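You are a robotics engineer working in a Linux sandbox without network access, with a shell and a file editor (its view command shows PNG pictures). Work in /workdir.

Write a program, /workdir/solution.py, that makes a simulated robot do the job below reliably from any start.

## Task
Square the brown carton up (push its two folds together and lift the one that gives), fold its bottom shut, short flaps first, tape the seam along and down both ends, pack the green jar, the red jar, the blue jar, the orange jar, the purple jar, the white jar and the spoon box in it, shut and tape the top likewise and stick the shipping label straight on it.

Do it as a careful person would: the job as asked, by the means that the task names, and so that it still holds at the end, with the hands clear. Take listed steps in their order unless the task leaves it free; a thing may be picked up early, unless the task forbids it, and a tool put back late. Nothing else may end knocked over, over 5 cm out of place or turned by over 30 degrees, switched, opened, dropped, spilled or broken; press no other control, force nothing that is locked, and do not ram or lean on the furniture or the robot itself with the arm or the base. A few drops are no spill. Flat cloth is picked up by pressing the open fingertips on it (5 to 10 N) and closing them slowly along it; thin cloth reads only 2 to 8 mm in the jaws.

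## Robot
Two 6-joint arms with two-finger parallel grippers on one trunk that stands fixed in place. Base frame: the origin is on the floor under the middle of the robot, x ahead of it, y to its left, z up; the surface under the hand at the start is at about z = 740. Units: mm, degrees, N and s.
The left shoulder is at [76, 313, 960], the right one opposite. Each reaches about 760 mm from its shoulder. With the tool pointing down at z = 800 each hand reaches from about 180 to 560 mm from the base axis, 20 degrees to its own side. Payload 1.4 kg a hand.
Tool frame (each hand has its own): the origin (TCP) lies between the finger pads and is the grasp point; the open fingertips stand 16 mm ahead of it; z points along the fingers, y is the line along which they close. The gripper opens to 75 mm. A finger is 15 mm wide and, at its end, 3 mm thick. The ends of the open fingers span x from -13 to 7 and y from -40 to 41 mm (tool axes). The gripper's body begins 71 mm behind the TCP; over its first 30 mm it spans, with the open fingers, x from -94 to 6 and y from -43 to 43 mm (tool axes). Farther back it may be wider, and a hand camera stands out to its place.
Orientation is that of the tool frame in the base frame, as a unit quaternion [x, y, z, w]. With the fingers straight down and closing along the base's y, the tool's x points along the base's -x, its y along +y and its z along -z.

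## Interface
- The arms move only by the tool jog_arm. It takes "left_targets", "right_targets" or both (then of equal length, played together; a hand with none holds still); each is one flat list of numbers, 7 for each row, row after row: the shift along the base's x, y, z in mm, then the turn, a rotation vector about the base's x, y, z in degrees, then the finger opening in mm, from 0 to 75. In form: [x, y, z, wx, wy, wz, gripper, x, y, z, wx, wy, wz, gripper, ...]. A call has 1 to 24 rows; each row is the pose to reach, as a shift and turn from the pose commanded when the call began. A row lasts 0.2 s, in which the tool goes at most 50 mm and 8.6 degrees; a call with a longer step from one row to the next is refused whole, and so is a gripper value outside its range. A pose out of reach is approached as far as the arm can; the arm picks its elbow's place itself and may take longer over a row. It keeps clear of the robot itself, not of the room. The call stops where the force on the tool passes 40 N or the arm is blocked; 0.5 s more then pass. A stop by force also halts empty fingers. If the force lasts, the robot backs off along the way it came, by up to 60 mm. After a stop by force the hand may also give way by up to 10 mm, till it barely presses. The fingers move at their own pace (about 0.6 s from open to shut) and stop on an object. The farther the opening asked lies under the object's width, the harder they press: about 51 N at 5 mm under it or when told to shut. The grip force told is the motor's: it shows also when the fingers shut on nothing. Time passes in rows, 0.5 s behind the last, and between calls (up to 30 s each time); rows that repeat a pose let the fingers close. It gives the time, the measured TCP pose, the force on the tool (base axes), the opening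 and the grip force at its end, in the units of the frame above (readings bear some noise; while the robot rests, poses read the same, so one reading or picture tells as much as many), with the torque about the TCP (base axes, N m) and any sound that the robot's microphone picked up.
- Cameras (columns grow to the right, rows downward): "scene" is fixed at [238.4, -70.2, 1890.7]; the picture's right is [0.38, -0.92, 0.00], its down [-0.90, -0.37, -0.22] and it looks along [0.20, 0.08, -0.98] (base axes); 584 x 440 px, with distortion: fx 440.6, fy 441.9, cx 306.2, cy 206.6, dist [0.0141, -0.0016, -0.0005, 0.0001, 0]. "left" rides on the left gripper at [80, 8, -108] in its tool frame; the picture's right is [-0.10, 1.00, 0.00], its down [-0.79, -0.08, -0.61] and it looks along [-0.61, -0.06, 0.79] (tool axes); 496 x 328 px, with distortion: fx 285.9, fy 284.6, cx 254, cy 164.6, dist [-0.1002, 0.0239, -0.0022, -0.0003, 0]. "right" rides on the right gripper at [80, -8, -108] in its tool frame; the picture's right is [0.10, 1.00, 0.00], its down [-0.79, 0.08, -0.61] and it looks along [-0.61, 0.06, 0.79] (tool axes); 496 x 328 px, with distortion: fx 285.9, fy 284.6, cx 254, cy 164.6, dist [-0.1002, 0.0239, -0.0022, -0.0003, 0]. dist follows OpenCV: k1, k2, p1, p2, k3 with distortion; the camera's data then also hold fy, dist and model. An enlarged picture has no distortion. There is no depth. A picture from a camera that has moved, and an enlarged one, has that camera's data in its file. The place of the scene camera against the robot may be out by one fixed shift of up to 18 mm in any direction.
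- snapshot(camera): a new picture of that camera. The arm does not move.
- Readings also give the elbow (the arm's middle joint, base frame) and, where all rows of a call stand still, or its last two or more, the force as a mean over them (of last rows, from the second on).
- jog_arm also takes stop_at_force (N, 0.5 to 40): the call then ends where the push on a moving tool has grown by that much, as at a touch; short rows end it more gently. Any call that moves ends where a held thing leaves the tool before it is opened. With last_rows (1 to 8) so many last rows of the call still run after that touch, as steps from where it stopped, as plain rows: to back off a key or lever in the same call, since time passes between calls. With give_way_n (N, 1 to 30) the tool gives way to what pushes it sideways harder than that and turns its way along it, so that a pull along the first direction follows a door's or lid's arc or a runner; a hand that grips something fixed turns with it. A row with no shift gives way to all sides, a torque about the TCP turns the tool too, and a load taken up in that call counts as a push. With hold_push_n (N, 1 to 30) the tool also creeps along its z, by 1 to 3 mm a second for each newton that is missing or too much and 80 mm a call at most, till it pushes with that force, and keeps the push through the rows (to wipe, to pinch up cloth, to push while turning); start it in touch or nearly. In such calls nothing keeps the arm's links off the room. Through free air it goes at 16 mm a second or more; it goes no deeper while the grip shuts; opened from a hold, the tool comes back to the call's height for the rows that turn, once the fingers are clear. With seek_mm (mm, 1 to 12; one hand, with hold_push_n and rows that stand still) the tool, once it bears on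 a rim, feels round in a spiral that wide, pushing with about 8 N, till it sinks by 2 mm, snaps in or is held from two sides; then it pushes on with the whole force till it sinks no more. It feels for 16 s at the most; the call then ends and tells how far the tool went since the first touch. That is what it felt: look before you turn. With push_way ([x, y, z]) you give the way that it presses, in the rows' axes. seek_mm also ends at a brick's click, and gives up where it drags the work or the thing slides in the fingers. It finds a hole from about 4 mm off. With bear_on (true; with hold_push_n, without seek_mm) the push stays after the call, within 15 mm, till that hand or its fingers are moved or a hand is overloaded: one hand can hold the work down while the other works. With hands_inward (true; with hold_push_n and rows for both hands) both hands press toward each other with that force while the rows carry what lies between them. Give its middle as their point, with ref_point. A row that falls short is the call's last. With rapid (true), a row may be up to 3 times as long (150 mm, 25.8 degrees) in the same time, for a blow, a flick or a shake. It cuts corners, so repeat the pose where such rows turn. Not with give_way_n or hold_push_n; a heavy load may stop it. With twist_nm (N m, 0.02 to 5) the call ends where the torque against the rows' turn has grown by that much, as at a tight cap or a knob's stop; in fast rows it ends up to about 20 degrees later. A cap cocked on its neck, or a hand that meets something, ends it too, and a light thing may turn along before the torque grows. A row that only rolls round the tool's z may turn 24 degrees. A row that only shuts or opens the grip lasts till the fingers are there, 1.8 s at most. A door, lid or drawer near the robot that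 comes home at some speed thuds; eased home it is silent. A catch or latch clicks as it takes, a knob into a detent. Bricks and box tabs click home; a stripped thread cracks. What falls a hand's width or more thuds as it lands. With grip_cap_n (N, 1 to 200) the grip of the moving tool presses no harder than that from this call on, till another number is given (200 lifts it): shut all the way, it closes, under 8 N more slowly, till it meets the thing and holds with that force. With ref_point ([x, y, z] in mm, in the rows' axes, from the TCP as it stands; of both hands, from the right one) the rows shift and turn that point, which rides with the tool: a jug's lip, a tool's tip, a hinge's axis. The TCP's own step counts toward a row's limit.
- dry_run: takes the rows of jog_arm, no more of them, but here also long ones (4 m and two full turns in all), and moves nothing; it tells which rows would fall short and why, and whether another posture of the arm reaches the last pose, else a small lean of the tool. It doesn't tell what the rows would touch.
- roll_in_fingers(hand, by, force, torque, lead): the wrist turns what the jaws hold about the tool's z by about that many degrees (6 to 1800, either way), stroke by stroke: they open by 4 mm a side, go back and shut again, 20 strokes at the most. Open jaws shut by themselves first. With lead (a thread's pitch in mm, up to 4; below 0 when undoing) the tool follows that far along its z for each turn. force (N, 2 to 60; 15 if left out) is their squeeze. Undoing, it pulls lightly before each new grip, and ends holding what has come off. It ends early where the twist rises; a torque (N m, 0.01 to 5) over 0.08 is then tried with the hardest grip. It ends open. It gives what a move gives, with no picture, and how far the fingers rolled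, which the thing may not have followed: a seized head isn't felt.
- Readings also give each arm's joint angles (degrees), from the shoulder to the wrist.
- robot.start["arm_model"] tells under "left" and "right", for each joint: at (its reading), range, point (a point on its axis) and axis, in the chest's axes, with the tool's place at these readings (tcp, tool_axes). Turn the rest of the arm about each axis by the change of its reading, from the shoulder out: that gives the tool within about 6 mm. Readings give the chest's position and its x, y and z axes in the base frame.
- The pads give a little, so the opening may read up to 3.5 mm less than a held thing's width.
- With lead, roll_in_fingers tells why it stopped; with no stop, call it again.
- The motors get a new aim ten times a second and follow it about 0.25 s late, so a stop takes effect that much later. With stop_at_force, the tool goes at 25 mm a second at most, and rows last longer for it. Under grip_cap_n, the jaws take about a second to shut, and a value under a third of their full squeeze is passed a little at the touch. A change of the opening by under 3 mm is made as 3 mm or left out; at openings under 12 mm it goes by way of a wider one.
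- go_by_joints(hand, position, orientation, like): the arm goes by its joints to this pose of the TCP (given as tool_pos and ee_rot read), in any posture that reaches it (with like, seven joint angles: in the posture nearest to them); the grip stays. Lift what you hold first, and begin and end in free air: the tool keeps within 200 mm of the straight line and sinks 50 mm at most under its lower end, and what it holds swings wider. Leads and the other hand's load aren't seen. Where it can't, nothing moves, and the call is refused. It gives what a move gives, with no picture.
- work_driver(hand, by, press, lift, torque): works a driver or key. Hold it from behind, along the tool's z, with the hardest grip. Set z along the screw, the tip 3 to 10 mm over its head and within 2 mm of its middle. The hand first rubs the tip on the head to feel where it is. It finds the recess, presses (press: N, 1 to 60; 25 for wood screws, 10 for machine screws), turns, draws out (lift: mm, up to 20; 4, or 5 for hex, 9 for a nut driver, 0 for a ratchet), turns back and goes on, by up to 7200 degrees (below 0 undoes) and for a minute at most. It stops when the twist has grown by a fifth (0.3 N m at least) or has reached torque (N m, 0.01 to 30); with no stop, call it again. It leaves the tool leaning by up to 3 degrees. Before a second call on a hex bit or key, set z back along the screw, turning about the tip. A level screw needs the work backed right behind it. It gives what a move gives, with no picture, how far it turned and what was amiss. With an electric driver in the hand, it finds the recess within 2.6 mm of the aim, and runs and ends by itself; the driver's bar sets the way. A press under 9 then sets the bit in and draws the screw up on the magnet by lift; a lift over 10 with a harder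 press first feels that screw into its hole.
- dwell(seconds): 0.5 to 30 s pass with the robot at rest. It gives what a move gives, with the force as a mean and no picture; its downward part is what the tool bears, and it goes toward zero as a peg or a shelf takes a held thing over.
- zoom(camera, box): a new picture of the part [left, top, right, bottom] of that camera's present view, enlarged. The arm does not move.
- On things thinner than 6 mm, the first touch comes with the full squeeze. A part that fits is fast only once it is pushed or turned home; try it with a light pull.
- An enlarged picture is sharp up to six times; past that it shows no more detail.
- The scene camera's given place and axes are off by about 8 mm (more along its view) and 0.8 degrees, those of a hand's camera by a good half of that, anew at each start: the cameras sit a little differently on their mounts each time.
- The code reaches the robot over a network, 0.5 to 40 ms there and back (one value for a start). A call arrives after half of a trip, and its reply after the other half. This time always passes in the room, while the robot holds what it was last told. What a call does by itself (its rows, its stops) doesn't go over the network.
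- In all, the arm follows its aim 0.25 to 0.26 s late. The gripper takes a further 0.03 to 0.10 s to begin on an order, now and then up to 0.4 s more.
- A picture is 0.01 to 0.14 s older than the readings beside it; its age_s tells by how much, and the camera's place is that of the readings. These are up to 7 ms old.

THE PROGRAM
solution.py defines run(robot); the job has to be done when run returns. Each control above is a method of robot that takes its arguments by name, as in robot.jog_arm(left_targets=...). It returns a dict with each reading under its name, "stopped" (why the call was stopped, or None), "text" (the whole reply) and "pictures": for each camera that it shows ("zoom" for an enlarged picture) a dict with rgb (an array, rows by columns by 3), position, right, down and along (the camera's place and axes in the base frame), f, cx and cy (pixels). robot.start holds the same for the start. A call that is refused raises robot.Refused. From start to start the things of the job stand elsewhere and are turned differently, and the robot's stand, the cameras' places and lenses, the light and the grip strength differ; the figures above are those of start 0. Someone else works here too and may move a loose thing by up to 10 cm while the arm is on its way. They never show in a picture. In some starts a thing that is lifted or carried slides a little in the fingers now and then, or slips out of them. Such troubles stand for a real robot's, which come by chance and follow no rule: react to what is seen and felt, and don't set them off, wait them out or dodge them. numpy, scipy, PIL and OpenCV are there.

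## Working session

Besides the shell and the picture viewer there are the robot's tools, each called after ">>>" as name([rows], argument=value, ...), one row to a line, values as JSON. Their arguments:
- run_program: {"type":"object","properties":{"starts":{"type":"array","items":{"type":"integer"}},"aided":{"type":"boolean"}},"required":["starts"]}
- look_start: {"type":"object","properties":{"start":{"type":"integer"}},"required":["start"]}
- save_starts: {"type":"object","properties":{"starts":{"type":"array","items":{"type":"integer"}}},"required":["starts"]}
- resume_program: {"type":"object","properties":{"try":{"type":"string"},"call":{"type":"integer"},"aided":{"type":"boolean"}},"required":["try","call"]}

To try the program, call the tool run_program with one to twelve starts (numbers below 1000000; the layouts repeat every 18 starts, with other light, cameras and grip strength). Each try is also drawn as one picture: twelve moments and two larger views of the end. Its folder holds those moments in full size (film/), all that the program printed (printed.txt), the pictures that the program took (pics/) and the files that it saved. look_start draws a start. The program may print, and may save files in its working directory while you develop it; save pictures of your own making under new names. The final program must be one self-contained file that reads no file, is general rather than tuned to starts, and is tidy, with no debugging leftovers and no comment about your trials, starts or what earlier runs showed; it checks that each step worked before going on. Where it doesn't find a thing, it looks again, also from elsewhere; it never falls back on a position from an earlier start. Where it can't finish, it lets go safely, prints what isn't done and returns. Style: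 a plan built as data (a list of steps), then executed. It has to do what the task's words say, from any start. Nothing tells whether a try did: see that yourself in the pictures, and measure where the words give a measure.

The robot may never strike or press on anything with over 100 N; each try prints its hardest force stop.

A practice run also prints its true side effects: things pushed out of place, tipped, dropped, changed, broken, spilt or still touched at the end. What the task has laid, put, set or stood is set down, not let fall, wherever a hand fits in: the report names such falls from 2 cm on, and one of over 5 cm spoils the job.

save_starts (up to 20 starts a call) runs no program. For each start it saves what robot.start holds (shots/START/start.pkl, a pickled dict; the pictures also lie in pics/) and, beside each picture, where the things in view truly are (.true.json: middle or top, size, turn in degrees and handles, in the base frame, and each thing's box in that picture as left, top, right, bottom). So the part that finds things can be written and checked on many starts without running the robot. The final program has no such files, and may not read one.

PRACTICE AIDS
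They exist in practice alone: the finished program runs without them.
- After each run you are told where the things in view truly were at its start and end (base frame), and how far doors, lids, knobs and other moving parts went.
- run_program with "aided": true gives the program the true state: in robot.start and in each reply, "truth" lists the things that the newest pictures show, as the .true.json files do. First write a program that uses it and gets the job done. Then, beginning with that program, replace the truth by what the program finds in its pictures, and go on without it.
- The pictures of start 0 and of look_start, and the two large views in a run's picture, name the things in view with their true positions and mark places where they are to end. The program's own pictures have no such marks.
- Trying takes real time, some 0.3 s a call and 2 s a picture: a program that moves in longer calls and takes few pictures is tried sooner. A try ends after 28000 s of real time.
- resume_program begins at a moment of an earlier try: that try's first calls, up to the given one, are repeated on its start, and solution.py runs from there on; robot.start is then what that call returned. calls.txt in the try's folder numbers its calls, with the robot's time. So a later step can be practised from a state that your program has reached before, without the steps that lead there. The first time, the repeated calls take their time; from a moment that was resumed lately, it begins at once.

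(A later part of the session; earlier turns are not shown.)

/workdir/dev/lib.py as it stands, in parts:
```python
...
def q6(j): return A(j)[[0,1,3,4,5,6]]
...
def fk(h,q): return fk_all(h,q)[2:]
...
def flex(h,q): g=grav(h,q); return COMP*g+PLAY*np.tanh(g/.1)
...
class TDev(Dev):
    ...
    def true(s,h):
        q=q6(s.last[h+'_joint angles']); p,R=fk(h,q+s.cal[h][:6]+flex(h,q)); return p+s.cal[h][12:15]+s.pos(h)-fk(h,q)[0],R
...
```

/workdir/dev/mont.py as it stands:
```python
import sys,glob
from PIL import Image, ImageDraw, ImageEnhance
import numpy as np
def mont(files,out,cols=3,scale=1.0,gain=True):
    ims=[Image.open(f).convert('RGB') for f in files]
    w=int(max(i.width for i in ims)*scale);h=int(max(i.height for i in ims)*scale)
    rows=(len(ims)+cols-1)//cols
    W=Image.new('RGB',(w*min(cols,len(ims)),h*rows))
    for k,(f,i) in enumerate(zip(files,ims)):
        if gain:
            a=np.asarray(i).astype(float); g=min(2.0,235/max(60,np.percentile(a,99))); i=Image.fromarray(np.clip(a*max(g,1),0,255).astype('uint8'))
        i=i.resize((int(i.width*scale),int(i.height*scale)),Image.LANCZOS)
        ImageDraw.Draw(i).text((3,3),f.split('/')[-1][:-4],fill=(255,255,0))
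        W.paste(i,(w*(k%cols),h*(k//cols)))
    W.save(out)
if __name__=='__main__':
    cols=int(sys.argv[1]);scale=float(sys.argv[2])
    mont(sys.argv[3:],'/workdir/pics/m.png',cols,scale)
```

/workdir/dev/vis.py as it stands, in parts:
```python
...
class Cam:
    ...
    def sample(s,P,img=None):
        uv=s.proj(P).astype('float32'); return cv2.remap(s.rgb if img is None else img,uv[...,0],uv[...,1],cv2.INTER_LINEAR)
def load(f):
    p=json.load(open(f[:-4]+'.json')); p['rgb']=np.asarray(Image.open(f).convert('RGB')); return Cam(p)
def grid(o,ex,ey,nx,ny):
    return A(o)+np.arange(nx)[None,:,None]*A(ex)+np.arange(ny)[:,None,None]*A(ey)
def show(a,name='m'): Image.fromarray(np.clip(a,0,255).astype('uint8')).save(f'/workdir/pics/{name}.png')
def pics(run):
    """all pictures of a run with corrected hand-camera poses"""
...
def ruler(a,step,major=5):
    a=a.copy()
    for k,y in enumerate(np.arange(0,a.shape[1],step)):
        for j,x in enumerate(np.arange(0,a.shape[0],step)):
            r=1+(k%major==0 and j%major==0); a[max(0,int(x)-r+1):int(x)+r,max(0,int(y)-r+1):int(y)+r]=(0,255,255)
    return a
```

```bash
cd /workdir; cat dev/lib.py; cat dev/build.sh dev/last.sh dev/vis.py
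```

```text
import numpy as np, json, pickle, cv2, time
from scipy.spatial.transform import Rotation as Rot
np.set_printoptions(precision=1, suppress=True, linewidth=170)
A=lambda *a: np.array(a[0] if len(a)==1 else a, float)
def rv(v): return Rot.from_rotvec(np.radians(v)).as_matrix()
def rvec(R): return np.degrees(Rot.from_matrix(R).as_rotvec())
def Rx(a): return rv([a,0,0])
def Ry(a): return rv([0,a,0])
def Rz(a): return rv([0,0,a])
def unit(v): v=A(v); return v/np.linalg.norm(v)
DOWN=np.diag([-1.,1,-1])
def frame(z,y):
    z=unit(z); y=A(y); y=unit(y-z*(y@z)); return np.c_[np.cross(y,z),y,z]
class Dev:
    def __init__(s,robot,cmd=None):
        s.r=robot; s.last=dict(robot.start); s.log=[]; s.n=0; s.truth={}
        s.cmd={h:[s.pos(h),s.rot(h),s.last[h+'_width']] for h in('left','right')}
        if cmd: s.cmd=cmd
        s.note('start',robot.start)
    def pos(s,h): return A(s.last[h+'_tool_pos'])
    def rot(s,h): return Rot.from_quat(s.last[h+'_ee_rot']).as_matrix()
    def force(s,h): return A(s.last[h+'_force'])
    def note(s,kind,r,**kw):
        s.last.update({k:v for k,v in r.items() if k!='pictures'})
        for t in r.get('truth',[]): s.truth[t['name']]=t
        e={k:v for k,v in s.last.items() if k not in('pictures',)}
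        e.update(kind=kind,n=s.n,cmd={h:[np.array(c[0]),np.array(c[1]),c[2]] for h,c in s.cmd.items()},**kw)
        e['cams']={c:{k:v for k,v in p.items() if k!='rgb'} for c,p in r.get('pictures',{}).items()}
        s.log.append(e)
    def call(s,name,**kw):
        r=getattr(s.r,name)(**kw); s.n+=1; s.note(name,r); return r
    def snap(s,c): return s.call('snapshot',camera=c)['pictures'][c]
    def zoom(s,c,box): return s.call('zoom',camera=c,box=[int(b) for b in box])['pictures']['zoom']
    def zoom_at(s,p,size):
        c=s.last.get('scene_cam') or s.scene
        d=A(p)-c['position']; z=d@c['along']; u=c['cx']+c['f']*(d@c['right'])/z; v=c['cy']+c['f']*(d@c['down'])/z
        w=min(size*c['f']/z/2,219)
        u=np.clip(u,w*1.32,584-w*1.32) if w*1.32<292 else 292; v=np.clip(v,w,440-w)
        return s.zoom('scene',[max(0,u-w*1.32),v-w,min(584,u+w*1.32),v+w])
    def save(s): pickle.dump(s.log,open('log.pkl','wb'))
    def go(s,left=None,right=None,v=40,w=8,hold=0,**kw):
        """left/right: list of (p,R,g) waypoints (None keeps), played together"""
        way={h:([x] if isinstance(x,tuple) else x) for h,x in(('left',left),('right',right)) if x is not None}
        n=len(next(iter(way.values()))); rows={h:[] for h in way}; cur={h:list(s.cmd[h]) for h in way}
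        for i in range(n):
            nx={h:[cur[h][k] if way[h][i][k] is None else (A(way[h][i][k]) if k<2 else way[h][i][k]) for k in range(3)] for h in way}
            m=max(1,*[int(np.ceil(max(np.linalg.norm(nx[h][0]-cur[h][0])/v,np.linalg.norm(rvec(nx[h][1]@cur[h][1].T))/w)-1e-6)) for h in way])
            for h in way:
                d=rvec(nx[h][1]@cur[h][1].T)
                for j in range(1,m+1): rows[h].append([cur[h][0]+(nx[h][0]-cur[h][0])*j/m,rv(d*j/m)@cur[h][1],nx[h][2]])
            cur=nx
        for h in way: rows[h]+=[rows[h][-1]]*hold
        N=len(next(iter(rows.values())))
        for a in range(0,N,24):
            args={h+'_targets':[float(x) for p,R,g in rows[h][a:a+24] for x in(*(p-s.cmd[h][0]),*rvec(R@s.cmd[h][1].T),g)] for h in way}
            r=s.r.jog_arm(**args,**kw); s.n+=1
            for h in way: s.cmd[h]=list(rows[h][a:a+24][-1])
            s.last.update(r)
            if r['stopped']:
                for h in way: s.cmd[h][:2]=[s.pos(h),s.rot(h)]
            s.note('jog',r)
            extra=[l for l in r['text'].split('\n') if not any(l.startswith(k) for k in('t:','left_','right_','chest','left joints','right joints'))]
            if extra or r['stopped']: print(f'[{s.n}]',r['stopped'],'|',extra)
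            if r['stopped']: return r
        return r
    def joints(s,h,p,R,like=None):
        kw={} if like is None else dict(like=[float(x) for x in like])
        r=s.r.go_by_joints(hand=h,position=[float(x) for x in p],orientation=[float(x) for x in Rot.from_matrix(R).as_quat()],**kw); s.n+=1
        s.cmd[h][:2]=[A(p),R]; s.note('joints',r); return r
    def st(s,tag='',hs=('left','right')):
        o=f'[{s.n}] t={s.last["t"]:.0f} {tag}'
        for h in hs:
            o+=f' |{h[0].upper()} p{s.pos(h)} e{s.pos(h)-s.cmd[h][0]} er{rvec(s.rot(h)@s.cmd[h][1].T)} F{s.force(h)} w{s.last[h+"_width"]}'
        print(o)

LO=A(-148,-88,2,-88,2,-118); HI=A(173,118,175,88,178,118)
SGN={'left':-1,'right':1}
def q6(j): return A(j)[[0,1,3,4,5,6]]
def q7(q): return [q[0],q[1],0,*q[2:]]
def fk_all(h,q):
    """joint points, axes, tcp, R"""
    s=SGN[h]; P=[];X=[]
    p=A(60,-300*s,960); R=Rz(s*q[0]); P.append(p); X.append(A(0,0,s))
    p=p+R@A(20,0,0); P.append(p); X.append(R[:,1]); R=R@Ry(q[1])
    p=p+R@A(0,0,264); P.append(p); X.append(R[:,1]); R=R@Ry(q[2])
    p=p+R@A(-60,0,245); P.append(p); X.append(R[:,1]); R=R@Ry(q[3])
    p=p+R@A(0,0,74); P.append(p); X.append(s*R[:,0]); R=R@Rx(s*(q[4]-90))
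    P.append(p); X.append(s*R[:,2]); R=R@Rz(s*q[5])
    return A(P),A(X),p+R@A(44,0,166.3),R
def fk(h,q): return fk_all(h,q)[2:]
def ik(h,p,R,flip=False):
    s=SGN[h]; W=A(p)-R@A(44,0,166.3)-A(60,-300*s,960)
    a=np.degrees(np.arctan2(W[1],W[0])); M=Rz(-a)@R
    z=M[:,2]; b=np.degrees(np.arcsin(np.clip(-z[1],-1,1))); S=np.degrees(np.arctan2(z[0],z[2]))
    if S<-60: S+=360
    N=Rx(-b)@Ry(-S)@M; c=np.degrees(np.arctan2(N[1,0],N[0,0]))
    r=np.hypot(W[0],W[1])-20-74*np.sin(np.radians(S)); zz=W[2]-74*np.cos(np.radians(S))
    L1,L2=264,np.hypot(60,245); D=np.hypot(r,zz)
    ce=(D*D-L1*L1-L2*L2)/(2*L1*L2)
    if abs(ce)>1: return np.full(6,999.)
    e=np.arccos(ce); t2=np.degrees(np.arctan2(r,zz)-np.arctan2(L2*np.sin(e),L1+L2*np.cos(e))); t3=np.degrees(e)+13.76
    return A(s*a,t2,t3,S-t2-t3,90+s*b,s*c)
def margin(h,p,R):
    q=ik(h,p,R); return min((q-LO).min(),(HI-q).min())
def cam_in_tool(h):
    s=SGN[h]; R=np.c_[unit([0.10*s,0.995,0]),unit([-0.787,0.079*s,-0.612]),unit([-0.609,0.061*s,0.791])]
    u,_,vt=np.linalg.svd(R); return A(80,-8*s,-108),u@vt
def qpath(h,q0,q1):
    """joint-space path as waypoints within the row limits"""
    for n in range(1,200):
        W=[fk(h,q0+(q1-q0)*i/n) for i in range(n+1)]
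        if all(np.linalg.norm(b[0]-a[0])<39 and np.linalg.norm(rvec(b[1]@a[1].T))<7.9 for a,b in zip(W,W[1:])): return W[1:]
def goq(d,h,p,R,g=None,**kw):
    q1=ik(h,p,R); assert margin(h,p,R)>0,('unreachable',h,p,q1)
    W=qpath(h,ik(h,*d.cmd[h][:2]),q1)
    return d.go(**{h:[(a,b,g) for a,b in W]},**kw)

def grav(h,q):
    P,X,p,R=fk_all(h,q)
    ms=[(1,1.47,(P[1]+P[2])/2),(2,.98,(P[2]+P[3])/2),(3,.47,(P[3]+P[4])/2),(4,.4,P[4]+R[:,2]*20),(5,.7,P[4]+R[:,2]*80+R[:,0]*5)]
    return A([sum(m*9.81e-3*(( c-P[j])[0]*X[j][1]-(c-P[j])[1]*X[j][0]) for k,m,c in ms if k>=j) for j in range(6)])
COMP=A(0,.05,.07,.3,.3,0); PLAY=A(0,0,0,.1,.1,.2)
def flex(h,q): g=grav(h,q); return COMP*g+PLAY*np.tanh(g/.1)
CAL6={'right':A(.48,.1,-.27,1.55,2.06,.45,-4.39,1.97,-.01,.41,-.09,-.02,9.05,1.85,1.63),'left':A(.46,.09,-.71,1.65,.39,-3.35,-1.82,1.39,4.37,.1,-.48,.06,9.32,.52,-.32)}
CAL5={'right':A(-.49,-.29,-.56,-2.99,-2.15,-1.87,3.92,.8,1.47,-.17,.15,-.07,-12.02,-3.02,1.92),'left':A(-.04,-.45,.41,.22,.48,-.58,-4.94,1.58,-1.25,.38,-.11,-.02,4.32,-2.34,1.18)}
KP=A(300,330,250,12,12,10)
class TDev(Dev):
    """works in true coordinates; s.aim is the true pose aimed at, s.cmd the pose commanded"""
    def __init__(s,robot,cal,state=None):
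        s.cal=cal; Dev.__init__(s,robot)
        s.aim={h:[*s.true(h),s.cmd[h][2],np.zeros(3)] for h in s.cmd}; s.x={'load':{},'point':{h:A(0,0,14) for h in s.cmd}}
        if state: s.cmd,s.aim,s.n,s.scene,s.truth,s.x=state
        else: s.scene={k:v for k,v in robot.start['pictures']['scene'].items() if k!='rgb'}
    def note(s,kind,r,**kw):
        Dev.note(s,kind,r,**kw)
        if hasattr(s,'aim'): s.log[-1]['state']=pickle.loads(pickle.dumps((s.cmd,s.aim,s.n,s.scene,s.truth,s.x))); s.log[-1]['cal']=s.cal
    def to_true(s,h,p,R):
        q=ik(h,p,R); p,R=fk(h,q+s.cal[h][:6]+flex(h,q)); return p+s.cal[h][12:15],R
    def bend(s,h,q,F):
        P,X,p,R=fk_all(h,q); tau=np.einsum('ij,ij->i',X,np.cross(p+R@s.x['point'][h]-P,F))
        if h in s.x['load']: w,c=s.x['load'][h]; tau+=np.einsum('ij,ij->i',X,np.cross(p+R@A(c)-P,[0,0,w]))
        return np.degrees(tau/1000/KP)
    def felt(s,h):
        q=q6(s.last[h+'_joint angles']); dq=ik(h,*s.cmd[h][:2])-q-s.bend(h,q,np.zeros(3))
        J=A([s.bend(h,q,f)-s.bend(h,q,0*f) for f in np.eye(3)]).T
        return np.linalg.lstsq(J,dq,rcond=None)[0]
    def to_read(s,h,p,R,F):
        q=ik(h,p-s.cal[h][12:15],R); assert q[0]<900,('far',h,p); b=s.bend(h,q,F); q=q-s.cal[h][:6]; q=q-flex(h,q)+b
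        assert (q>LO).all() and (q<HI).all(),('limit',h,p,q)
        return fk(h,q)
    def true(s,h):
        q=q6(s.last[h+'_joint angles']); p,R=fk(h,q+s.cal[h][:6]+flex(h,q)); return p+s.cal[h][12:15]+s.pos(h)-fk(h,q)[0],R
    def mv(s,left=None,right=None,v=35,w=7,df=3,hold=0,joint=False,**kw):
        way={h:[tuple(y)+(None,)*(4-len(y)) for y in([x] if isinstance(x,tuple) else x)] for h,x in(('left',left),('right',right)) if x is not None}
        n=len(next(iter(way.values()))); rows={h:[] for h in way}; cur={h:list(s.aim[h]) for h in way}
        for i in range(n):
            nx={h:[cur[h][k] if way[h][i][k] is None else (A(way[h][i][k]) if k!=2 else way[h][i][k]) for k in range(4)] for h in way}
            m=max(1,*[int(np.ceil(max(np.linalg.norm(nx[h][0]-cur[h][0])/v,np.linalg.norm(rvec(nx[h][1]@cur[h][1].T))/w,np.linalg.norm(nx[h][3]-cur[h][3])/df)-1e-6)) for h in way])
            if joint: m=max(m,*[len(qpath(h,ik(h,*cur[h][:2]),ik(h,*nx[h][:2]))) for h in way])
            for h in way:
                d=rvec(nx[h][1]@cur[h][1].T); qa,qb=ik(h,*cur[h][:2]),ik(h,*nx[h][:2])
                for j in range(1,m+1): rows[h].append([*(fk(h,qa+(qb-qa)*j/m) if joint else (cur[h][0]+(nx[h][0]-cur[h][0])*j/m,rv(d*j/m)@cur[h][1])),nx[h][2],cur[h][3]+(nx[h][3]-cur[h][3])*j/m])
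            cur=nx
        for h in way: rows[h]+=[rows[h][-1]]*hold
        read={h:[[*s.to_read(h,p,R,F),g] for p,R,g,F in rows[h]] for h in way}
        for a in range(0,len(next(iter(rows.values()))),24):
            args={h+'_targets':[float(x) for p,R,g in read[h][a:a+24] for x in(*(p-s.cmd[h][0]),*rvec(R@s.cmd[h][1].T),g)] for h in way}
            r=s.r.jog_arm(**args,**kw); s.n+=1; s.last.update(r)
            extra=[l for l in r['text'].split('\n') if not any(l.startswith(k) for k in('t:','left_','right_','chest','left joints','right joints'))]
            short=r['stopped'] or any('reach' in l or 'short' in l for l in extra)
            for h in way:
                s.cmd[h]=list(read[h][a:a+24][-1]); s.aim[h]=list(rows[h][a:a+24][-1])
                if short: s.cmd[h][:2]=[s.pos(h),s.rot(h)]; s.aim[h][:2]=s.true(h); s.aim[h][3]=np.zeros(3)
            s.note('jog',r)
            if extra or r['stopped']: print(f'[{s.n}]',r['stopped'],'|',extra)
            if short: return r
        return r
    def st(s,tag='',hs=('left','right')):
        o=f'[{s.n}] t={s.last["t"]:.0f} {tag}'
        for h in hs:
            p,R=s.true(h); c=s.x['point'][h]; o+=f' |{h[0].upper()} p{(p+R@c).round()} e{(p+R@c-s.aim[h][0]-s.aim[h][1]@c).round()} F{s.felt(h)} w{s.last[h+"_width"]:.0f}'.replace('. ',' ').replace('.]',']').replace('  ',' ')
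        print(o)
    def tr(s,*keys):
        for n,t in s.truth.items():
            if any(k in n for k in keys): print('   ',n.replace('brown carton ',''),{k:v for k,v in t.items() if k in('centre','yaw','tilt','now','axis','foot_top_z','handles') and not(k=='handles' and 'carton' in n)})
    def ang(s):
        print('   ',' '.join(f"{''.join(w[0] for w in n.split()[2:])}={t['now']:.0f}" for n,t in sorted(s.truth.items(),key=lambda x:x[0][::-1]) if 'now' in t and 'carton' in n),[(t['centre'],t['yaw'],t['tilt']) for n,t in s.truth.items() if n=='brown carton'])
def resume(robot,run,call,cal=CAL6):
    import glob
    for e in pickle.load(open(f'/workdir/runs/{run}/log.pkl','rb')):
        if e['n']==call and 'state' in e: return TDev(robot,cal,e['state'])
def tip(p,R,g=0,F=None): return (A(p)-R[:,2]*16,R,g,F)
#!/bin/bash
cd /workdir; cat dev/lib.py "$@" > solution.py; python3 -m py_compile solution.py
#!/bin/bash
# last.sh cols scale sedrange [run]
cd /workdir; R=${4:-$(ls -d runs/* | tail -1)}; python3 dev/mont.py $1 $2 $(ls $R/pics/*.png | grep -v '/000_' | sed -n "$3")
import sys; sys.path.insert(0,'/workdir/dev')
from lib import *
from PIL import Image
import glob
from scipy.optimize import least_squares
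class Cam:
    def __init__(s,p):
        s.rgb=p.get('rgb'); s.t=A(p['position']); u,_,vt=np.linalg.svd(np.c_[p['right'],p['down'],p['along']]); s.R=u@vt
        s.f=p['f']; s.fy=p.get('fy',p['f']); s.c=A(p['cx'],p['cy']); s.k=A(p.get('dist',[0]*5))
    def moved(s,x):
        import copy; c=copy.copy(s); c.t=s.t+x[:3]; c.R=rv(x[3:6])@s.R; return c
    def proj(s,P):
        v=(np.asarray(P,float)-s.t)@s.R; x=v[...,0]/v[...,2]; y=v[...,1]/v[...,2]; r=np.minimum(x*x+y*y,2.0); k1,k2,p1,p2,k3=s.k
        g=1+r*(k1+r*(k2+r*k3))
        return np.stack([s.c[0]+s.f*(x*g+2*p1*x*y+p2*(r+2*x*x)),s.c[1]+s.fy*(y*g+p1*(r+2*y*y)+2*p2*x*y)],-1)
    def ray(s,uv):
        uv=np.asarray(uv,float); K=A([[s.f,0,s.c[0]],[0,s.fy,s.c[1]],[0,0,1]])
        n=cv2.undistortPoints(uv.reshape(-1,1,2),K,s.k).reshape(uv.shape)
        return np.concatenate([n,np.ones(n.shape[:-1]+(1,))],-1)@s.R.T
    def onz(s,uv,z):
        r=s.ray(uv); return s.t+r*((z-s.t[2])/r[...,2])[...,None]
    def sample(s,P,img=None):
        uv=s.proj(P).astype('float32'); return cv2.remap(s.rgb if img is None else img,uv[...,0],uv[...,1],cv2.INTER_LINEAR)
def load(f):
    p=json.load(open(f[:-4]+'.json')); p['rgb']=np.asarray(Image.open(f).convert('RGB')); return Cam(p)
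def grid(o,ex,ey,nx,ny):
    return A(o)+np.arange(nx)[None,:,None]*A(ex)+np.arange(ny)[:,None,None]*A(ey)
def show(a,name='m'): Image.fromarray(np.clip(a,0,255).astype('uint8')).save(f'/workdir/pics/{name}.png')
def pics(run):
    """all pictures of a run with corrected hand-camera poses"""
    R='/workdir/runs/'+run; L=pickle.load(open(R+'/log.pkl','rb')); out={}
    E=[e for e in L if e['cams'] and e['kind']!='start']; F=[f for f in sorted(glob.glob(R+'/pics/*.png')) if '/000_' not in f][-len(E):]
    for e,f in zip(E,F):
        c=load(f); c.e=e; c.name=f.split('/')[-1][:3]
        for h in('left','right'):
            p=A(e[h+'_tool_pos']); Rr=Rot.from_quat(e[h+'_ee_rot']).as_matrix()
            if np.linalg.norm(c.t-p)<150:
                y=e['cal'][h]; q=q6(e[h+'_joint angles']); pt,Rt=fk(h,q+y[:6]+flex(h,q)); pt=pt+y[12:15]
                c.t=pt+Rt@(Rr.T@(c.t-p)+y[6:9]); c.R=Rt@rv(y[9:12])@Rr.T@c.R; c.hand=h
        out[int(c.name)]=c
    return out
def ruler(a,step,major=5):
    a=a.copy()
    for k,y in enumerate(np.arange(0,a.shape[1],step)):
        for j,x in enumerate(np.arange(0,a.shape[0],step)):
            r=1+(k%major==0 and j%major==0); a[max(0,int(x)-r+1):int(x)+r,max(0,int(y)-r+1):int(y)+r]=(0,255,255)
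    return a
```

```bash
cd /workdir; cat dev/e3.py dev/e4.py dev/e5.py; cat shots/6/pics/*scene*.true.json | python3 -c "
import json,sys
for t in json.load(sys.stdin)['things'] if 0 else []: print(t)" ; python3 -c "
import json,glob
f=glob.glob('/workdir/shots/6/pics/*scene*.true.json')[0]
d=json.load(open(f))
for t in (d if isinstance(d,list) else d.get('things',d)): print(t)
"; ls shots/6/pics runs/009_start6
```

```text
def run(robot):
    d=TDev(robot,CAL6)
    try:
        d.mv(left=([300,300,1000],DOWN,75),right=([420,-375,900],DOWN,75),joint=True)
        for p,R in[([500,-385,860],DOWN),([540,-385,840],DOWN)]:
            d.mv(right=(p,R,75)); d.snap('right'); d.zoom('right',[130,0,370,160])
        d.tr('gun')
        d.zoom_at([540,-380,770],120)
        g=d.truth['red tape gun']; Rg=Rz(g['yaw']); H=A(g['handles'][0])+Rg@A(30,0,0)
        d.mv(right=(H+[0,0,90],Rg@DOWN,60)); d.snap('right')
        d.mv(right=(H+[0,0,-6],Rg@DOWN,60),v=20,hold=1); d.st('at handle',['right']); d.snap('right'); d.zoom_at(H,250)
        d.mv(right=(None,None,0),hold=4); d.st('grip',['right'])
        d.mv(right=(H+[0,0,80],None,0),v=12,hold=2); d.st('lift',['right']); d.zoom_at(H+[100,0,80],300); d.snap('right'); d.tr('gun')
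        d.mv(right=(H+[0,60,230],None,0),v=25)
        d.mv(right=([430,-200,1030],Rz(15)@Ry(-90)@DOWN,0),joint=True,w=5,hold=2); d.st('upright',['right']); d.zoom_at([430,-200,1100],350); d.snap('right'); d.tr('gun')
    finally: d.save()
def run(robot):
    d=TDev(robot,CAL6)
    try:
        C=A(373,-70,0); RL=Rx(-15)@Ry(-15)@DOWN; RR=Rx(15)@Ry(-25)@DOWN
        L=C+[0,189,743.5]; R0=C+[-15,-189,745]
        d.mv(left=tip(L+[0,6,110],RL),right=tip(R0+[0,-4,110],RR),joint=True)
        d.mv(left=tip(L+[0,6,0],RL),right=tip(R0+[0,-4,0],RR),v=20,hold=2); d.st('down')
        for f in(5,10,15,20,25,30):
            d.mv(left=tip(L,RL,0,[0,-f,0]),right=tip(R0+[0,0,3*(f>5)],RR,0,[0,f,0.4*(f>5)]),v=5,hold=2); d.st(f'f{f}'); d.ang()
            if d.truth['brown carton left wall']['now']>4: break
        d.zoom_at(C+[0,0,800],420)
    finally: d.save()
def run(robot):
    d=TDev(robot,CAL6)
    try:
        C=A(373,-70,0); RL=Rx(-40)@Ry(-10)@DOWN; RR=Rx(35)@Ry(-25)@DOWN
        L=C+[-25,188,742]; R0=C+[-25,-188,748]
        # profile pictures
        P=A(380,-230,930); v=unit(d.scene['position']-P)
        for nm,R,g in[('side',frame([.45,-.5,-.7],-v),0),('front',None,0),('front',None,75)]:
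            if R is None:
                z=unit(A(.55,-.45,-.7)); z=unit(z-v*(z@v)); R=np.c_[v,np.cross(z,v),z]
            else:
                z=unit(A(.55,-.45,-.7)); z=unit(z-v*(z@v)); R=frame(z,-v)
            print(ik('right',P,R))
            d.mv(right=(P,R,g),joint=True,hold=4); d.zoom_at(P+R@A(-20*(nm=='side'),0,-110),330); d.zoom_at(P+R@A(0,0,-30),130)
        d.mv(left=tip(L+[0,6,130],RL),right=tip(R0+[0,-4,130],RR),joint=True)
        d.mv(left=tip(L+[0,6,0],RL),right=tip(R0+[0,-4,0],RR),v=15,hold=2); d.st('down')
        for f in(3,6,9,12,16,20):
            d.mv(left=tip(L,RL,0,[0,-f,-1]),right=tip(R0+[0,0,2*(f>5)],RR,0,[0,f,0.4*(f>5)]),v=5,hold=2); d.st(f'f{f}'); d.ang()
            if d.truth['brown carton left wall']['now']>4: break
        d.zoom_at(C+[0,0,800],420); d.snap('left'); d.snap('right')
    finally: d.save()
{'name': 'brown carton', 'centre': [373.0, 5.0, 742.0], 'size': [220.0, 91.0, 4.0], 'yaw': -90.0, 'tilt': 0, 'foot_top_z': [740.0, 743.0]}
{'name': 'green jar', 'centre': [244.0, 161.0, 768.0], 'size': [48.0, 48.0, 56.0], 'yaw': 162.0, 'tilt': 0, 'foot_top_z': [740.0, 796.0], 'box': [210, 163, 234, 197]}
{'name': 'brown carton inside', 'top': [333.0, 5.0, 818.0], 'size': [208.0, 138.0], 'yaw': -90.0}
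{'name': 'red jar', 'centre': [242.0, 236.0, 768.0], 'size': [48.0, 48.0, 56.0], 'yaw': 97.0, 'tilt': 0, 'foot_top_z': [740.0, 796.0], 'box': [201, 146, 224, 175]}
{'name': 'blue jar', 'centre': [449.0, 180.0, 768.0], 'size': [48.0, 48.0, 56.0], 'yaw': 134.0, 'tilt': 0, 'foot_top_z': [740.0, 796.0], 'box': [298, 141, 320, 172]}
{'name': 'orange jar', 'centre': [317.0, 239.0, 768.0], 'size': [48.0, 48.0, 56.0], 'yaw': -89.0, 'tilt': 0, 'foot_top_z': [740.0, 796.0], 'box': [234, 138, 256, 170]}
{'name': 'purple jar', 'centre': [575.0, 93.0, 768.0], 'size': [48.0, 48.0, 56.0], 'yaw': -171.0, 'tilt': 0, 'foot_top_z': [740.0, 796.0], 'box': [364, 150, 388, 182]}
{'name': 'white jar', 'centre': [446.0, 279.0, 768.0], 'size': [48.0, 48.0, 56.0], 'yaw': -28.0, 'tilt': 0, 'foot_top_z': [740.0, 796.0], 'box': [292, 119, 303, 149]}
{'name': 'spoon box', 'centre': [600.0, 204.0, 756.0], 'size': [115.0, 34.0, 32.0], 'yaw': 100.0, 'tilt': 0, 'foot_top_z': [740.0, 772.0], 'box': [345, 124, 386, 157]}
{'name': 'shipping label', 'centre': [483.0, -465.0, 815.0], 'size': [76.0, 114.0, 0.0], 'yaw': -90.0, 'tilt': 0, 'foot_top_z': [814.0, 816.0], 'box': [453, 341, 559, 414]}
{'name': 'brown carton front bottom flap', 'centre': [289.0, 5.0, 742.0], 'handles': [[259.0, 41.0, 742.0]], 'moves': 'turns', 'axis': [0.0, 1.0, 0.0], 'pivot': [327.0, 5.0, 742.0], 'now': 0.0, 'shut_open': [90.0, 0.0], 'box': [232, 202, 288, 274]}
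{'name': 'brown carton left bottom flap', 'centre': [293.0, 40.0, 748.0], 'handles': [[263.0, 16.0, 749.0]], 'moves': 'turns', 'axis': [0.0, -1.0, 0.03], 'pivot': [331.0, 40.0, 748.0], 'now': 0.0, 'shut_open': [90.0, 0.0], 'box': [234, 192, 291, 244]}
{'name': 'brown carton back bottom flap', 'centre': [289.0, -145.0, 751.0], 'handles': [[259.0, -181.0, 751.0]], 'moves': 'turns', 'axis': [0.0, -1.0, 0.0], 'pivot': [327.0, -145.0, 751.0], 'now': 0.0, 'shut_open': [90.0, 0.0], 'box': [252, 236, 334, 334]}
{'name': 'brown carton left wall', 'centre': [373.0, 40.0, 748.0], 'moves': 'turns', 'axis': [-1.0, 0.0, 0.0], 'pivot': [373.0, -35.0, 749.0], 'now': 2.0, 'shut_open': [90.0, 0.0], 'box': [268, 184, 332, 235]}
{'name': 'brown carton back wall', 'centre': [373.0, -145.0, 751.0], 'moves': 'turns', 'axis': [-1.0, 0.0, 0.0], 'pivot': [373.0, -255.0, 749.0], 'now': 178.0, 'shut_open': [90.0, 0.0], 'box': [289, 224, 386, 322]}
{'name': 'brown carton right bottom flap', 'centre': [293.0, -180.0, 744.0], 'handles': [[263.0, -156.0, 744.0]], 'moves': 'turns', 'axis': [0.0, 1.0, -0.03], 'pivot': [331.0, -180.0, 744.0], 'now': -0.0, 'shut_open': [90.0, 0.0], 'box': [293, 321, 334, 335]}
runs/009_start6:
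calls.txt
film
film.png
log.pkl
pics
printed.txt
solution.py

shots/6/pics:
000_left.json
000_left.png
000_left.true.json
000_right.json
000_right.png
000_right.true.json
000_scene.json
000_scene.png
000_scene.true.json
```

>>> look_start(start=6)

```text
t: 0.0
left_tool_pos: [325.7, 225.5, 959.5]
left_ee_rot: [0.001, 1.0, 0.004, 0.002]
left_force: [-0.7, -0.1, 0.9]
left_torque: [0.0, 0.02, 0.0]
left_width: 75.0
left_gripper_force: 0.0
left_joint angles: [13.8, 10.2, 0.0, 98.1, 71.6, 90.4, 13.7]
left_elbow: [124.9, 284.1, 1220.0]
right_tool_pos: [272.0, -37.4, 959.8]
right_ee_rot: [-0.001, 1.0, 0.001, 0.003]
right_force: [-1.2, -0.1, -0.4]
right_torque: [0.0, 0.0, -0.01]
right_width: 75.0
right_gripper_force: 0.0
right_joint angles: [45.8, 20.7, 0.0, 84.5, 74.5, 90.1, 45.8]
right_elbow: [139.0, -218.9, 1207.0]
chest position: [-0.2, 0.2, 959.9]
chest axes: [[1.0, -0.0002, 0.0], [0.0002, 1.0, 0.0], [0.0, 0.0, 1.0]]
pictures: runs/010_start6/pics/000_scene.png, runs/010_start6/pics/000_right.png, runs/010_start6/pics/000_left.png
```

View /workdir/runs/010_start6/pics/000_scene.png

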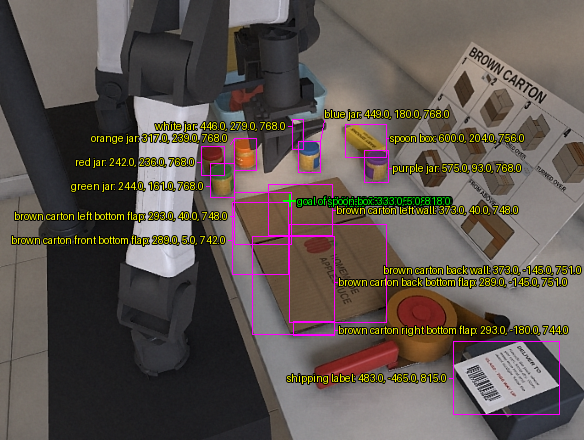

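View /workdir/runs/009_start6/film.png

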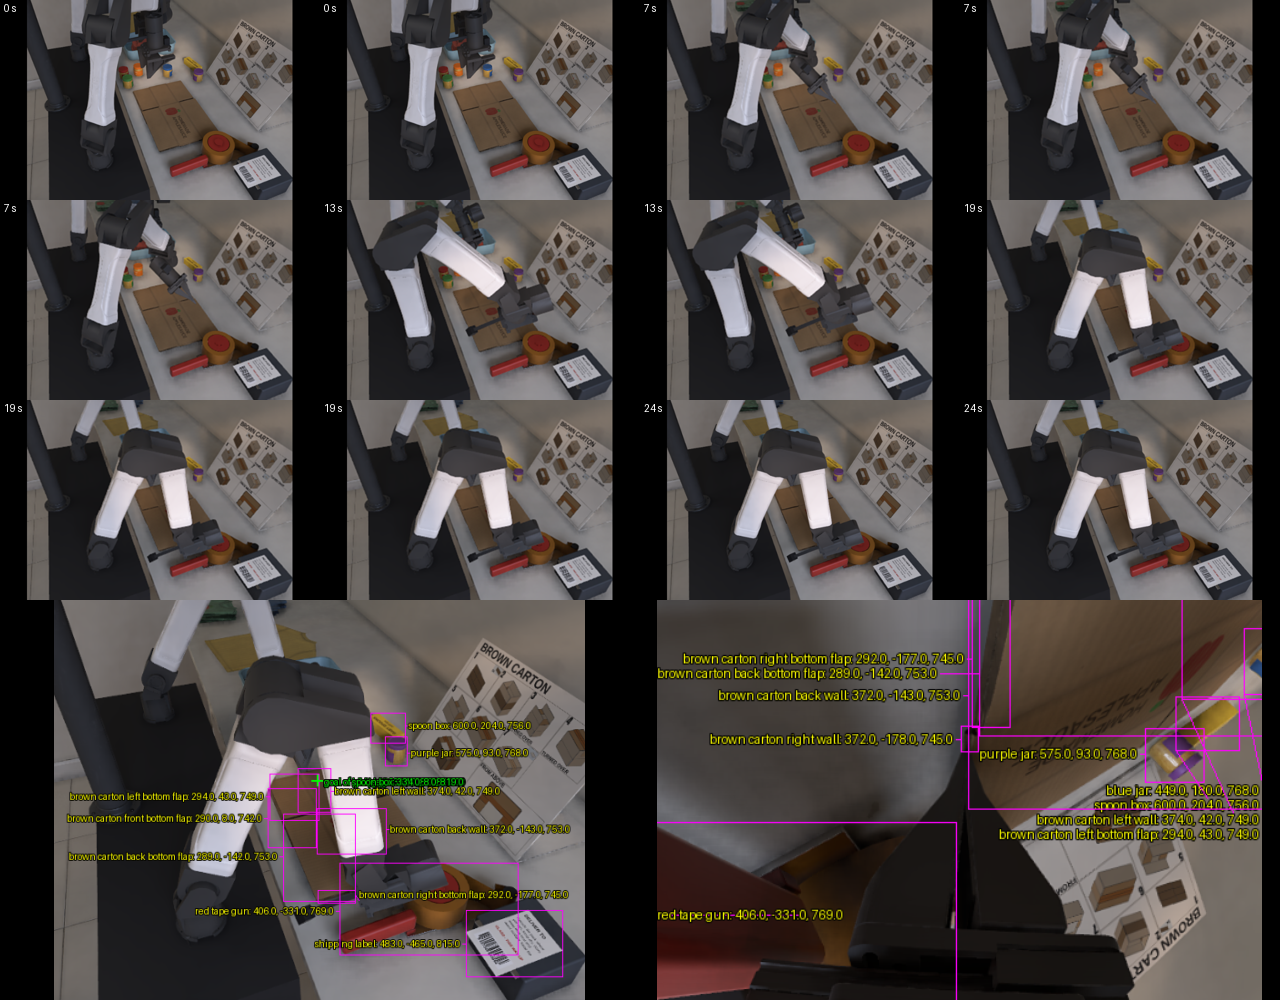

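```bash
cd /workdir; cat runs/008_start6/printed.txt | cut -c1-260; echo; cat runs/009_start6/printed.txt | cut -c1-260; python3 - <<'E'
import pickle
L=pickle.load(open('/workdir/runs/009_start6/log.pkl','rb'))
for t in L[-1]['truth']: 
    if 'carton' in t['name']: print(t)
E
```

```text
[2] t=4 down |L p[374 126 746] e[1 0 1] F[-0.1 -0.2 -0.5] w0 |R p[ 356 -264 747] e[-1 -0 -0] F[ 1.2 1.2 -4.3] w0
[3] t=6 f5 |L p[375 115 748] e[ 3 -4 2] F[ 0.2 -4.7 -2.5] w0 |R p[ 355 -256 747] e[-2 3 0] F[ 0.7 4.7 -1.7] w0
    bw=178 lw=2 rw=2 bbf=0 lbf=0 rbf=-0 fbf=0 ltf=0 [([374.0, 6.0, 742.0], -90.0, 0)]
[4] t=7 f10 |L p[377 114 748] e[ 4 -6 3] F[-0.4 -8.6 -0.1] w0 |R p[ 353 -255 750] e[-4 5 -0] F[-0.3 8.1 2.6] w0
    bw=178 lw=2 rw=2 bbf=0 lbf=0 rbf=-0 fbf=0 ltf=0 [([375.0, 5.0, 742.0], -91.0, 0)]
[5] t=8 f15 |L p[378 111 749] e[ 5 -8 3] F[ -0.2 -14.2 -2.2] w0 |R p[ 351 -253 749] e[-6 6 -1] F[-0.2 12.6 3.8] w0
    bw=178 lw=2 rw=2 bbf=0 lbf=0 rbf=-0 fbf=0 ltf=0 [([375.0, 5.0, 742.0], -91.0, 0)]
[6] t=10 f20 |L p[383 109 751] e[ 10 -10  5] F[ -0.6 -18.7 -1.8] w0 |R p[ 348 -252 749] e[-9 7 -1] F[ 1.1 18.3 0.8] w0
    bw=178 lw=2 rw=2 bbf=0 lbf=0 rbf=-0 fbf=0 ltf=0 [([378.0, 4.0, 743.0], -92.0, 0)]
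[7] t=11 f25 |L p[390 106 753] e[ 17 -13  8] F[ -1.4 -23.8 -3.1] w0 |R p[ 343 -251 748] e[-14  8 -2] F[ 2.1 23.1 1.4] w0
    bw=178 lw=2 rw=2 bbf=0 lbf=0 rbf=-0 fbf=0 ltf=0 [([382.0, 3.0, 744.0], -95.0, 1)]
[8] stopped in row 4 (right hand): the arm was blocked (hand on something outside); the commanded pose is now the measured one | ['stops so far: 1', 'stopped in row 4 (right hand): the arm was blocked (hand on something outside); the commanded pose is now the 
[8] t=13 f30 |L p[396 112 752] e[0 0 0] F[-0.1 0  0.3] w0 |R p[ 338 -258 745] e[-0 0 0] F[-0.2 -0.2 1 ] w0
    bw=178 lw=2 rw=2 bbf=0 lbf=0 rbf=-0 fbf=0 ltf=0 [([386.0, 1.0, 742.0], -97.0, 0)]

[ 35.1  21.7 103.8  60.9 149.7  48.5]
[ 40.4  29.1 106.8  59.1 148.7 -31.4]
[ 40.4  29.1 106.8  59.1 148.7 -31.4]
[11] t=16 down |L p[347 126 743] e[-1 0 -1] F[ 0.2 -1.1 -1.3] w0 |R p[ 346 -264 750] e[-1 -1 0] F[ 1.3 2.4 -2.8] w0
[12] t=18 f3 |L p[346 119 744] e[-2 -0 0] F[-0 -2.2 -0.6] w0 |R p[ 345 -257 750] e[-2 2 0] F[-0.5 1.9 1.1] w0
    bw=178 lw=2 rw=2 bbf=0 lbf=0 rbf=-0 fbf=0 btf=0 [([374.0, 7.0, 742.0], -90.0, 0)]
[13] t=19 f6 |L p[346 118 744] e[-1 -1 0] F[ 0.1 -5.3 -0.6] w0 |R p[ 345 -256 753] e[-2 3 1] F[ 0.9 6.7 -1.3] w0
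    bw=178 lw=2 rw=2 bbf=0 lbf=0 rbf=-0 fbf=0 btf=0 [([374.0, 7.0, 742.0], -90.0, 0)]
[14] t=20 f9 |L p[346 118 744] e[-1 -1 1] F[ 0.1 -7.5 0.1] w0 |R p[ 344 -255 753] e[-3 4 2] F[0.2 7.8 1 ] w0
    bw=178 lw=2 rw=2 bbf=0 lbf=0 rbf=-0 fbf=0 btf=0 [([373.0, 7.0, 742.0], -90.0, 0)]
[15] t=21 f12 |L p[347 117 745] e[-1 -2 1] F[ -0 -10.4  0.2] w0 |R p[ 343 -255 753] e[-4 4 1] F[ 1.3 12.2 -1.3] w0
    bw=178 lw=2 rw=2 bbf=0 lbf=0 rbf=-0 fbf=0 btf=0 [([373.0, 6.0, 742.0], -90.0, 0)]
[16] t=22 f16 |L p[347 117 745] e[-0 -3 2] F[ -0.1 -15.2 -0.6] w0 |R p[ 342 -254 754] e[-5 5 2] F[ 2.2 17 -2.3] w0
    bw=177 lw=3 rw=3 bbf=0 lbf=0 rbf=-0 fbf=0 btf=0 [([373.0, 7.0, 742.0], -90.0, 0)]
[17] t=24 f20 |L p[348 117 746] e[ 0 -3 2] F[ 0.1 -20.1 -1.6] w0 |R p[ 341 -252 754] e[-6 7 2] F[ 0.7 18.6 0.5] w0
    bw=177 lw=3 rw=3 bbf=0 lbf=0 rbf=-0 fbf=0 btf=0 [([374.0, 7.0, 742.0], -91.0, 0)]
{'name': 'brown carton', 'centre': [374.0, 7.0, 742.0], 'size': [220.0, 91.0, 4.0], 'yaw': -91.0, 'tilt': 0, 'foot_top_z': [740.0, 744.0]}
{'name': 'brown carton inside', 'top': [334.0, 8.0, 819.0], 'size': [208.0, 138.0], 'yaw': -91.0}
{'name': 'brown carton left wall', 'centre': [374.0, 42.0, 749.0], 'moves': 'turns', 'axis': [-1.0, 0.01, 0.0], 'pivot': [374.0, -33.0, 751.0], 'now': 2.8, 'shut_open': [90.0, 0.0]}
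{'name': 'brown carton right wall', 'centre': [372.0, -178.0, 745.0], 'moves': 'turns', 'axis': [-1.0, 0.01, 0.0], 'pivot': [373.0, -103.0, 743.0], 'now': 2.8, 'shut_open': [90.0, 0.0]}
{'name': 'brown carton left bottom flap', 'centre': [294.0, 43.0, 749.0], 'handles': [[264.0, 20.0, 751.0]], 'moves': 'turns', 'axis': [-0.01, -1.0, 0.05], 'pivot': [333.0, 43.0, 749.0], 'now': 0.0, 'shut_open': [90.0, 0.0]}
{'name': 'brown carton right bottom flap', 'centre': [292.0, -177.0, 745.0], 'handles': [[263.0, -153.0, 744.0]], 'moves': 'turns', 'axis': [0.01, 1.0, -0.05], 'pivot': [330.0, -177.0, 745.0], 'now': -0.0, 'shut_open': [90.0, 0.0]}
{'name': 'brown carton back wall', 'centre': [372.0, -143.0, 753.0], 'moves': 'turns', 'axis': [-1.0, 0.01, 0.0], 'pivot': [371.0, -253.0, 751.0], 'now': 177.2, 'shut_open': [90.0, 0.0]}
```

```bash
cd /workdir; ls runs/009_start6/pics; python3 dev/mont.py 3 0.8 runs/009_start6/pics/00[23679]*.png runs/009_start6/pics/010*.png
```

```text
000_left.json
000_left.png
000_right.json
000_right.png
000_scene.json
000_scene.png
002_zoom.json
002_zoom.png
003_zoom.json
003_zoom.png
006_zoom.json
006_zoom.png
007_zoom.json
007_zoom.png
009_zoom.json
009_zoom.png
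010_zoom.json
010_zoom.png
021_zoom.json
021_zoom.png
022_left.json
022_left.png
023_right.json
023_right.png
```

View /workdir/pics/m.png

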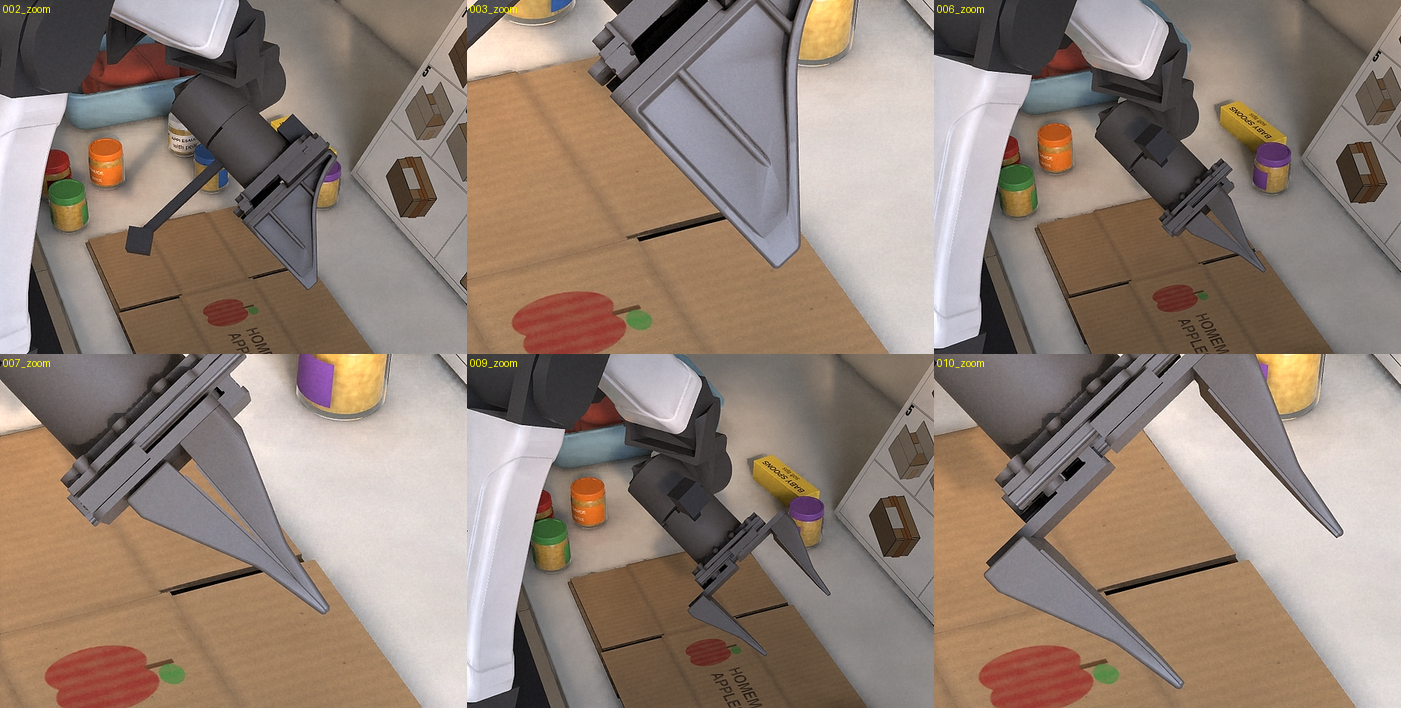

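```bash
cd /workdir; cat > dev/t6.py <<'E'
from vis import *
P=pics('009_start6')
out=[]
for k,ax in((2,0),(9,1)):
    c=P[k]; e=c.e; y=e['cal']['right']; q=q6(e['right_joint angles']); p,R=fk('right',q+y[:6]+flex('right',q)); p=p+y[12:15]
    s=.5
    G=grid(p+R[:,2]*-260+R[:,ax]*-150,R[:,ax]*s,R[:,2]*s,600,600)
    out.append(ruler(c.sample(G),20,5))
show(np.hstack(out))
E
cd dev; python3 t6.py
```

```text
(no output)
```

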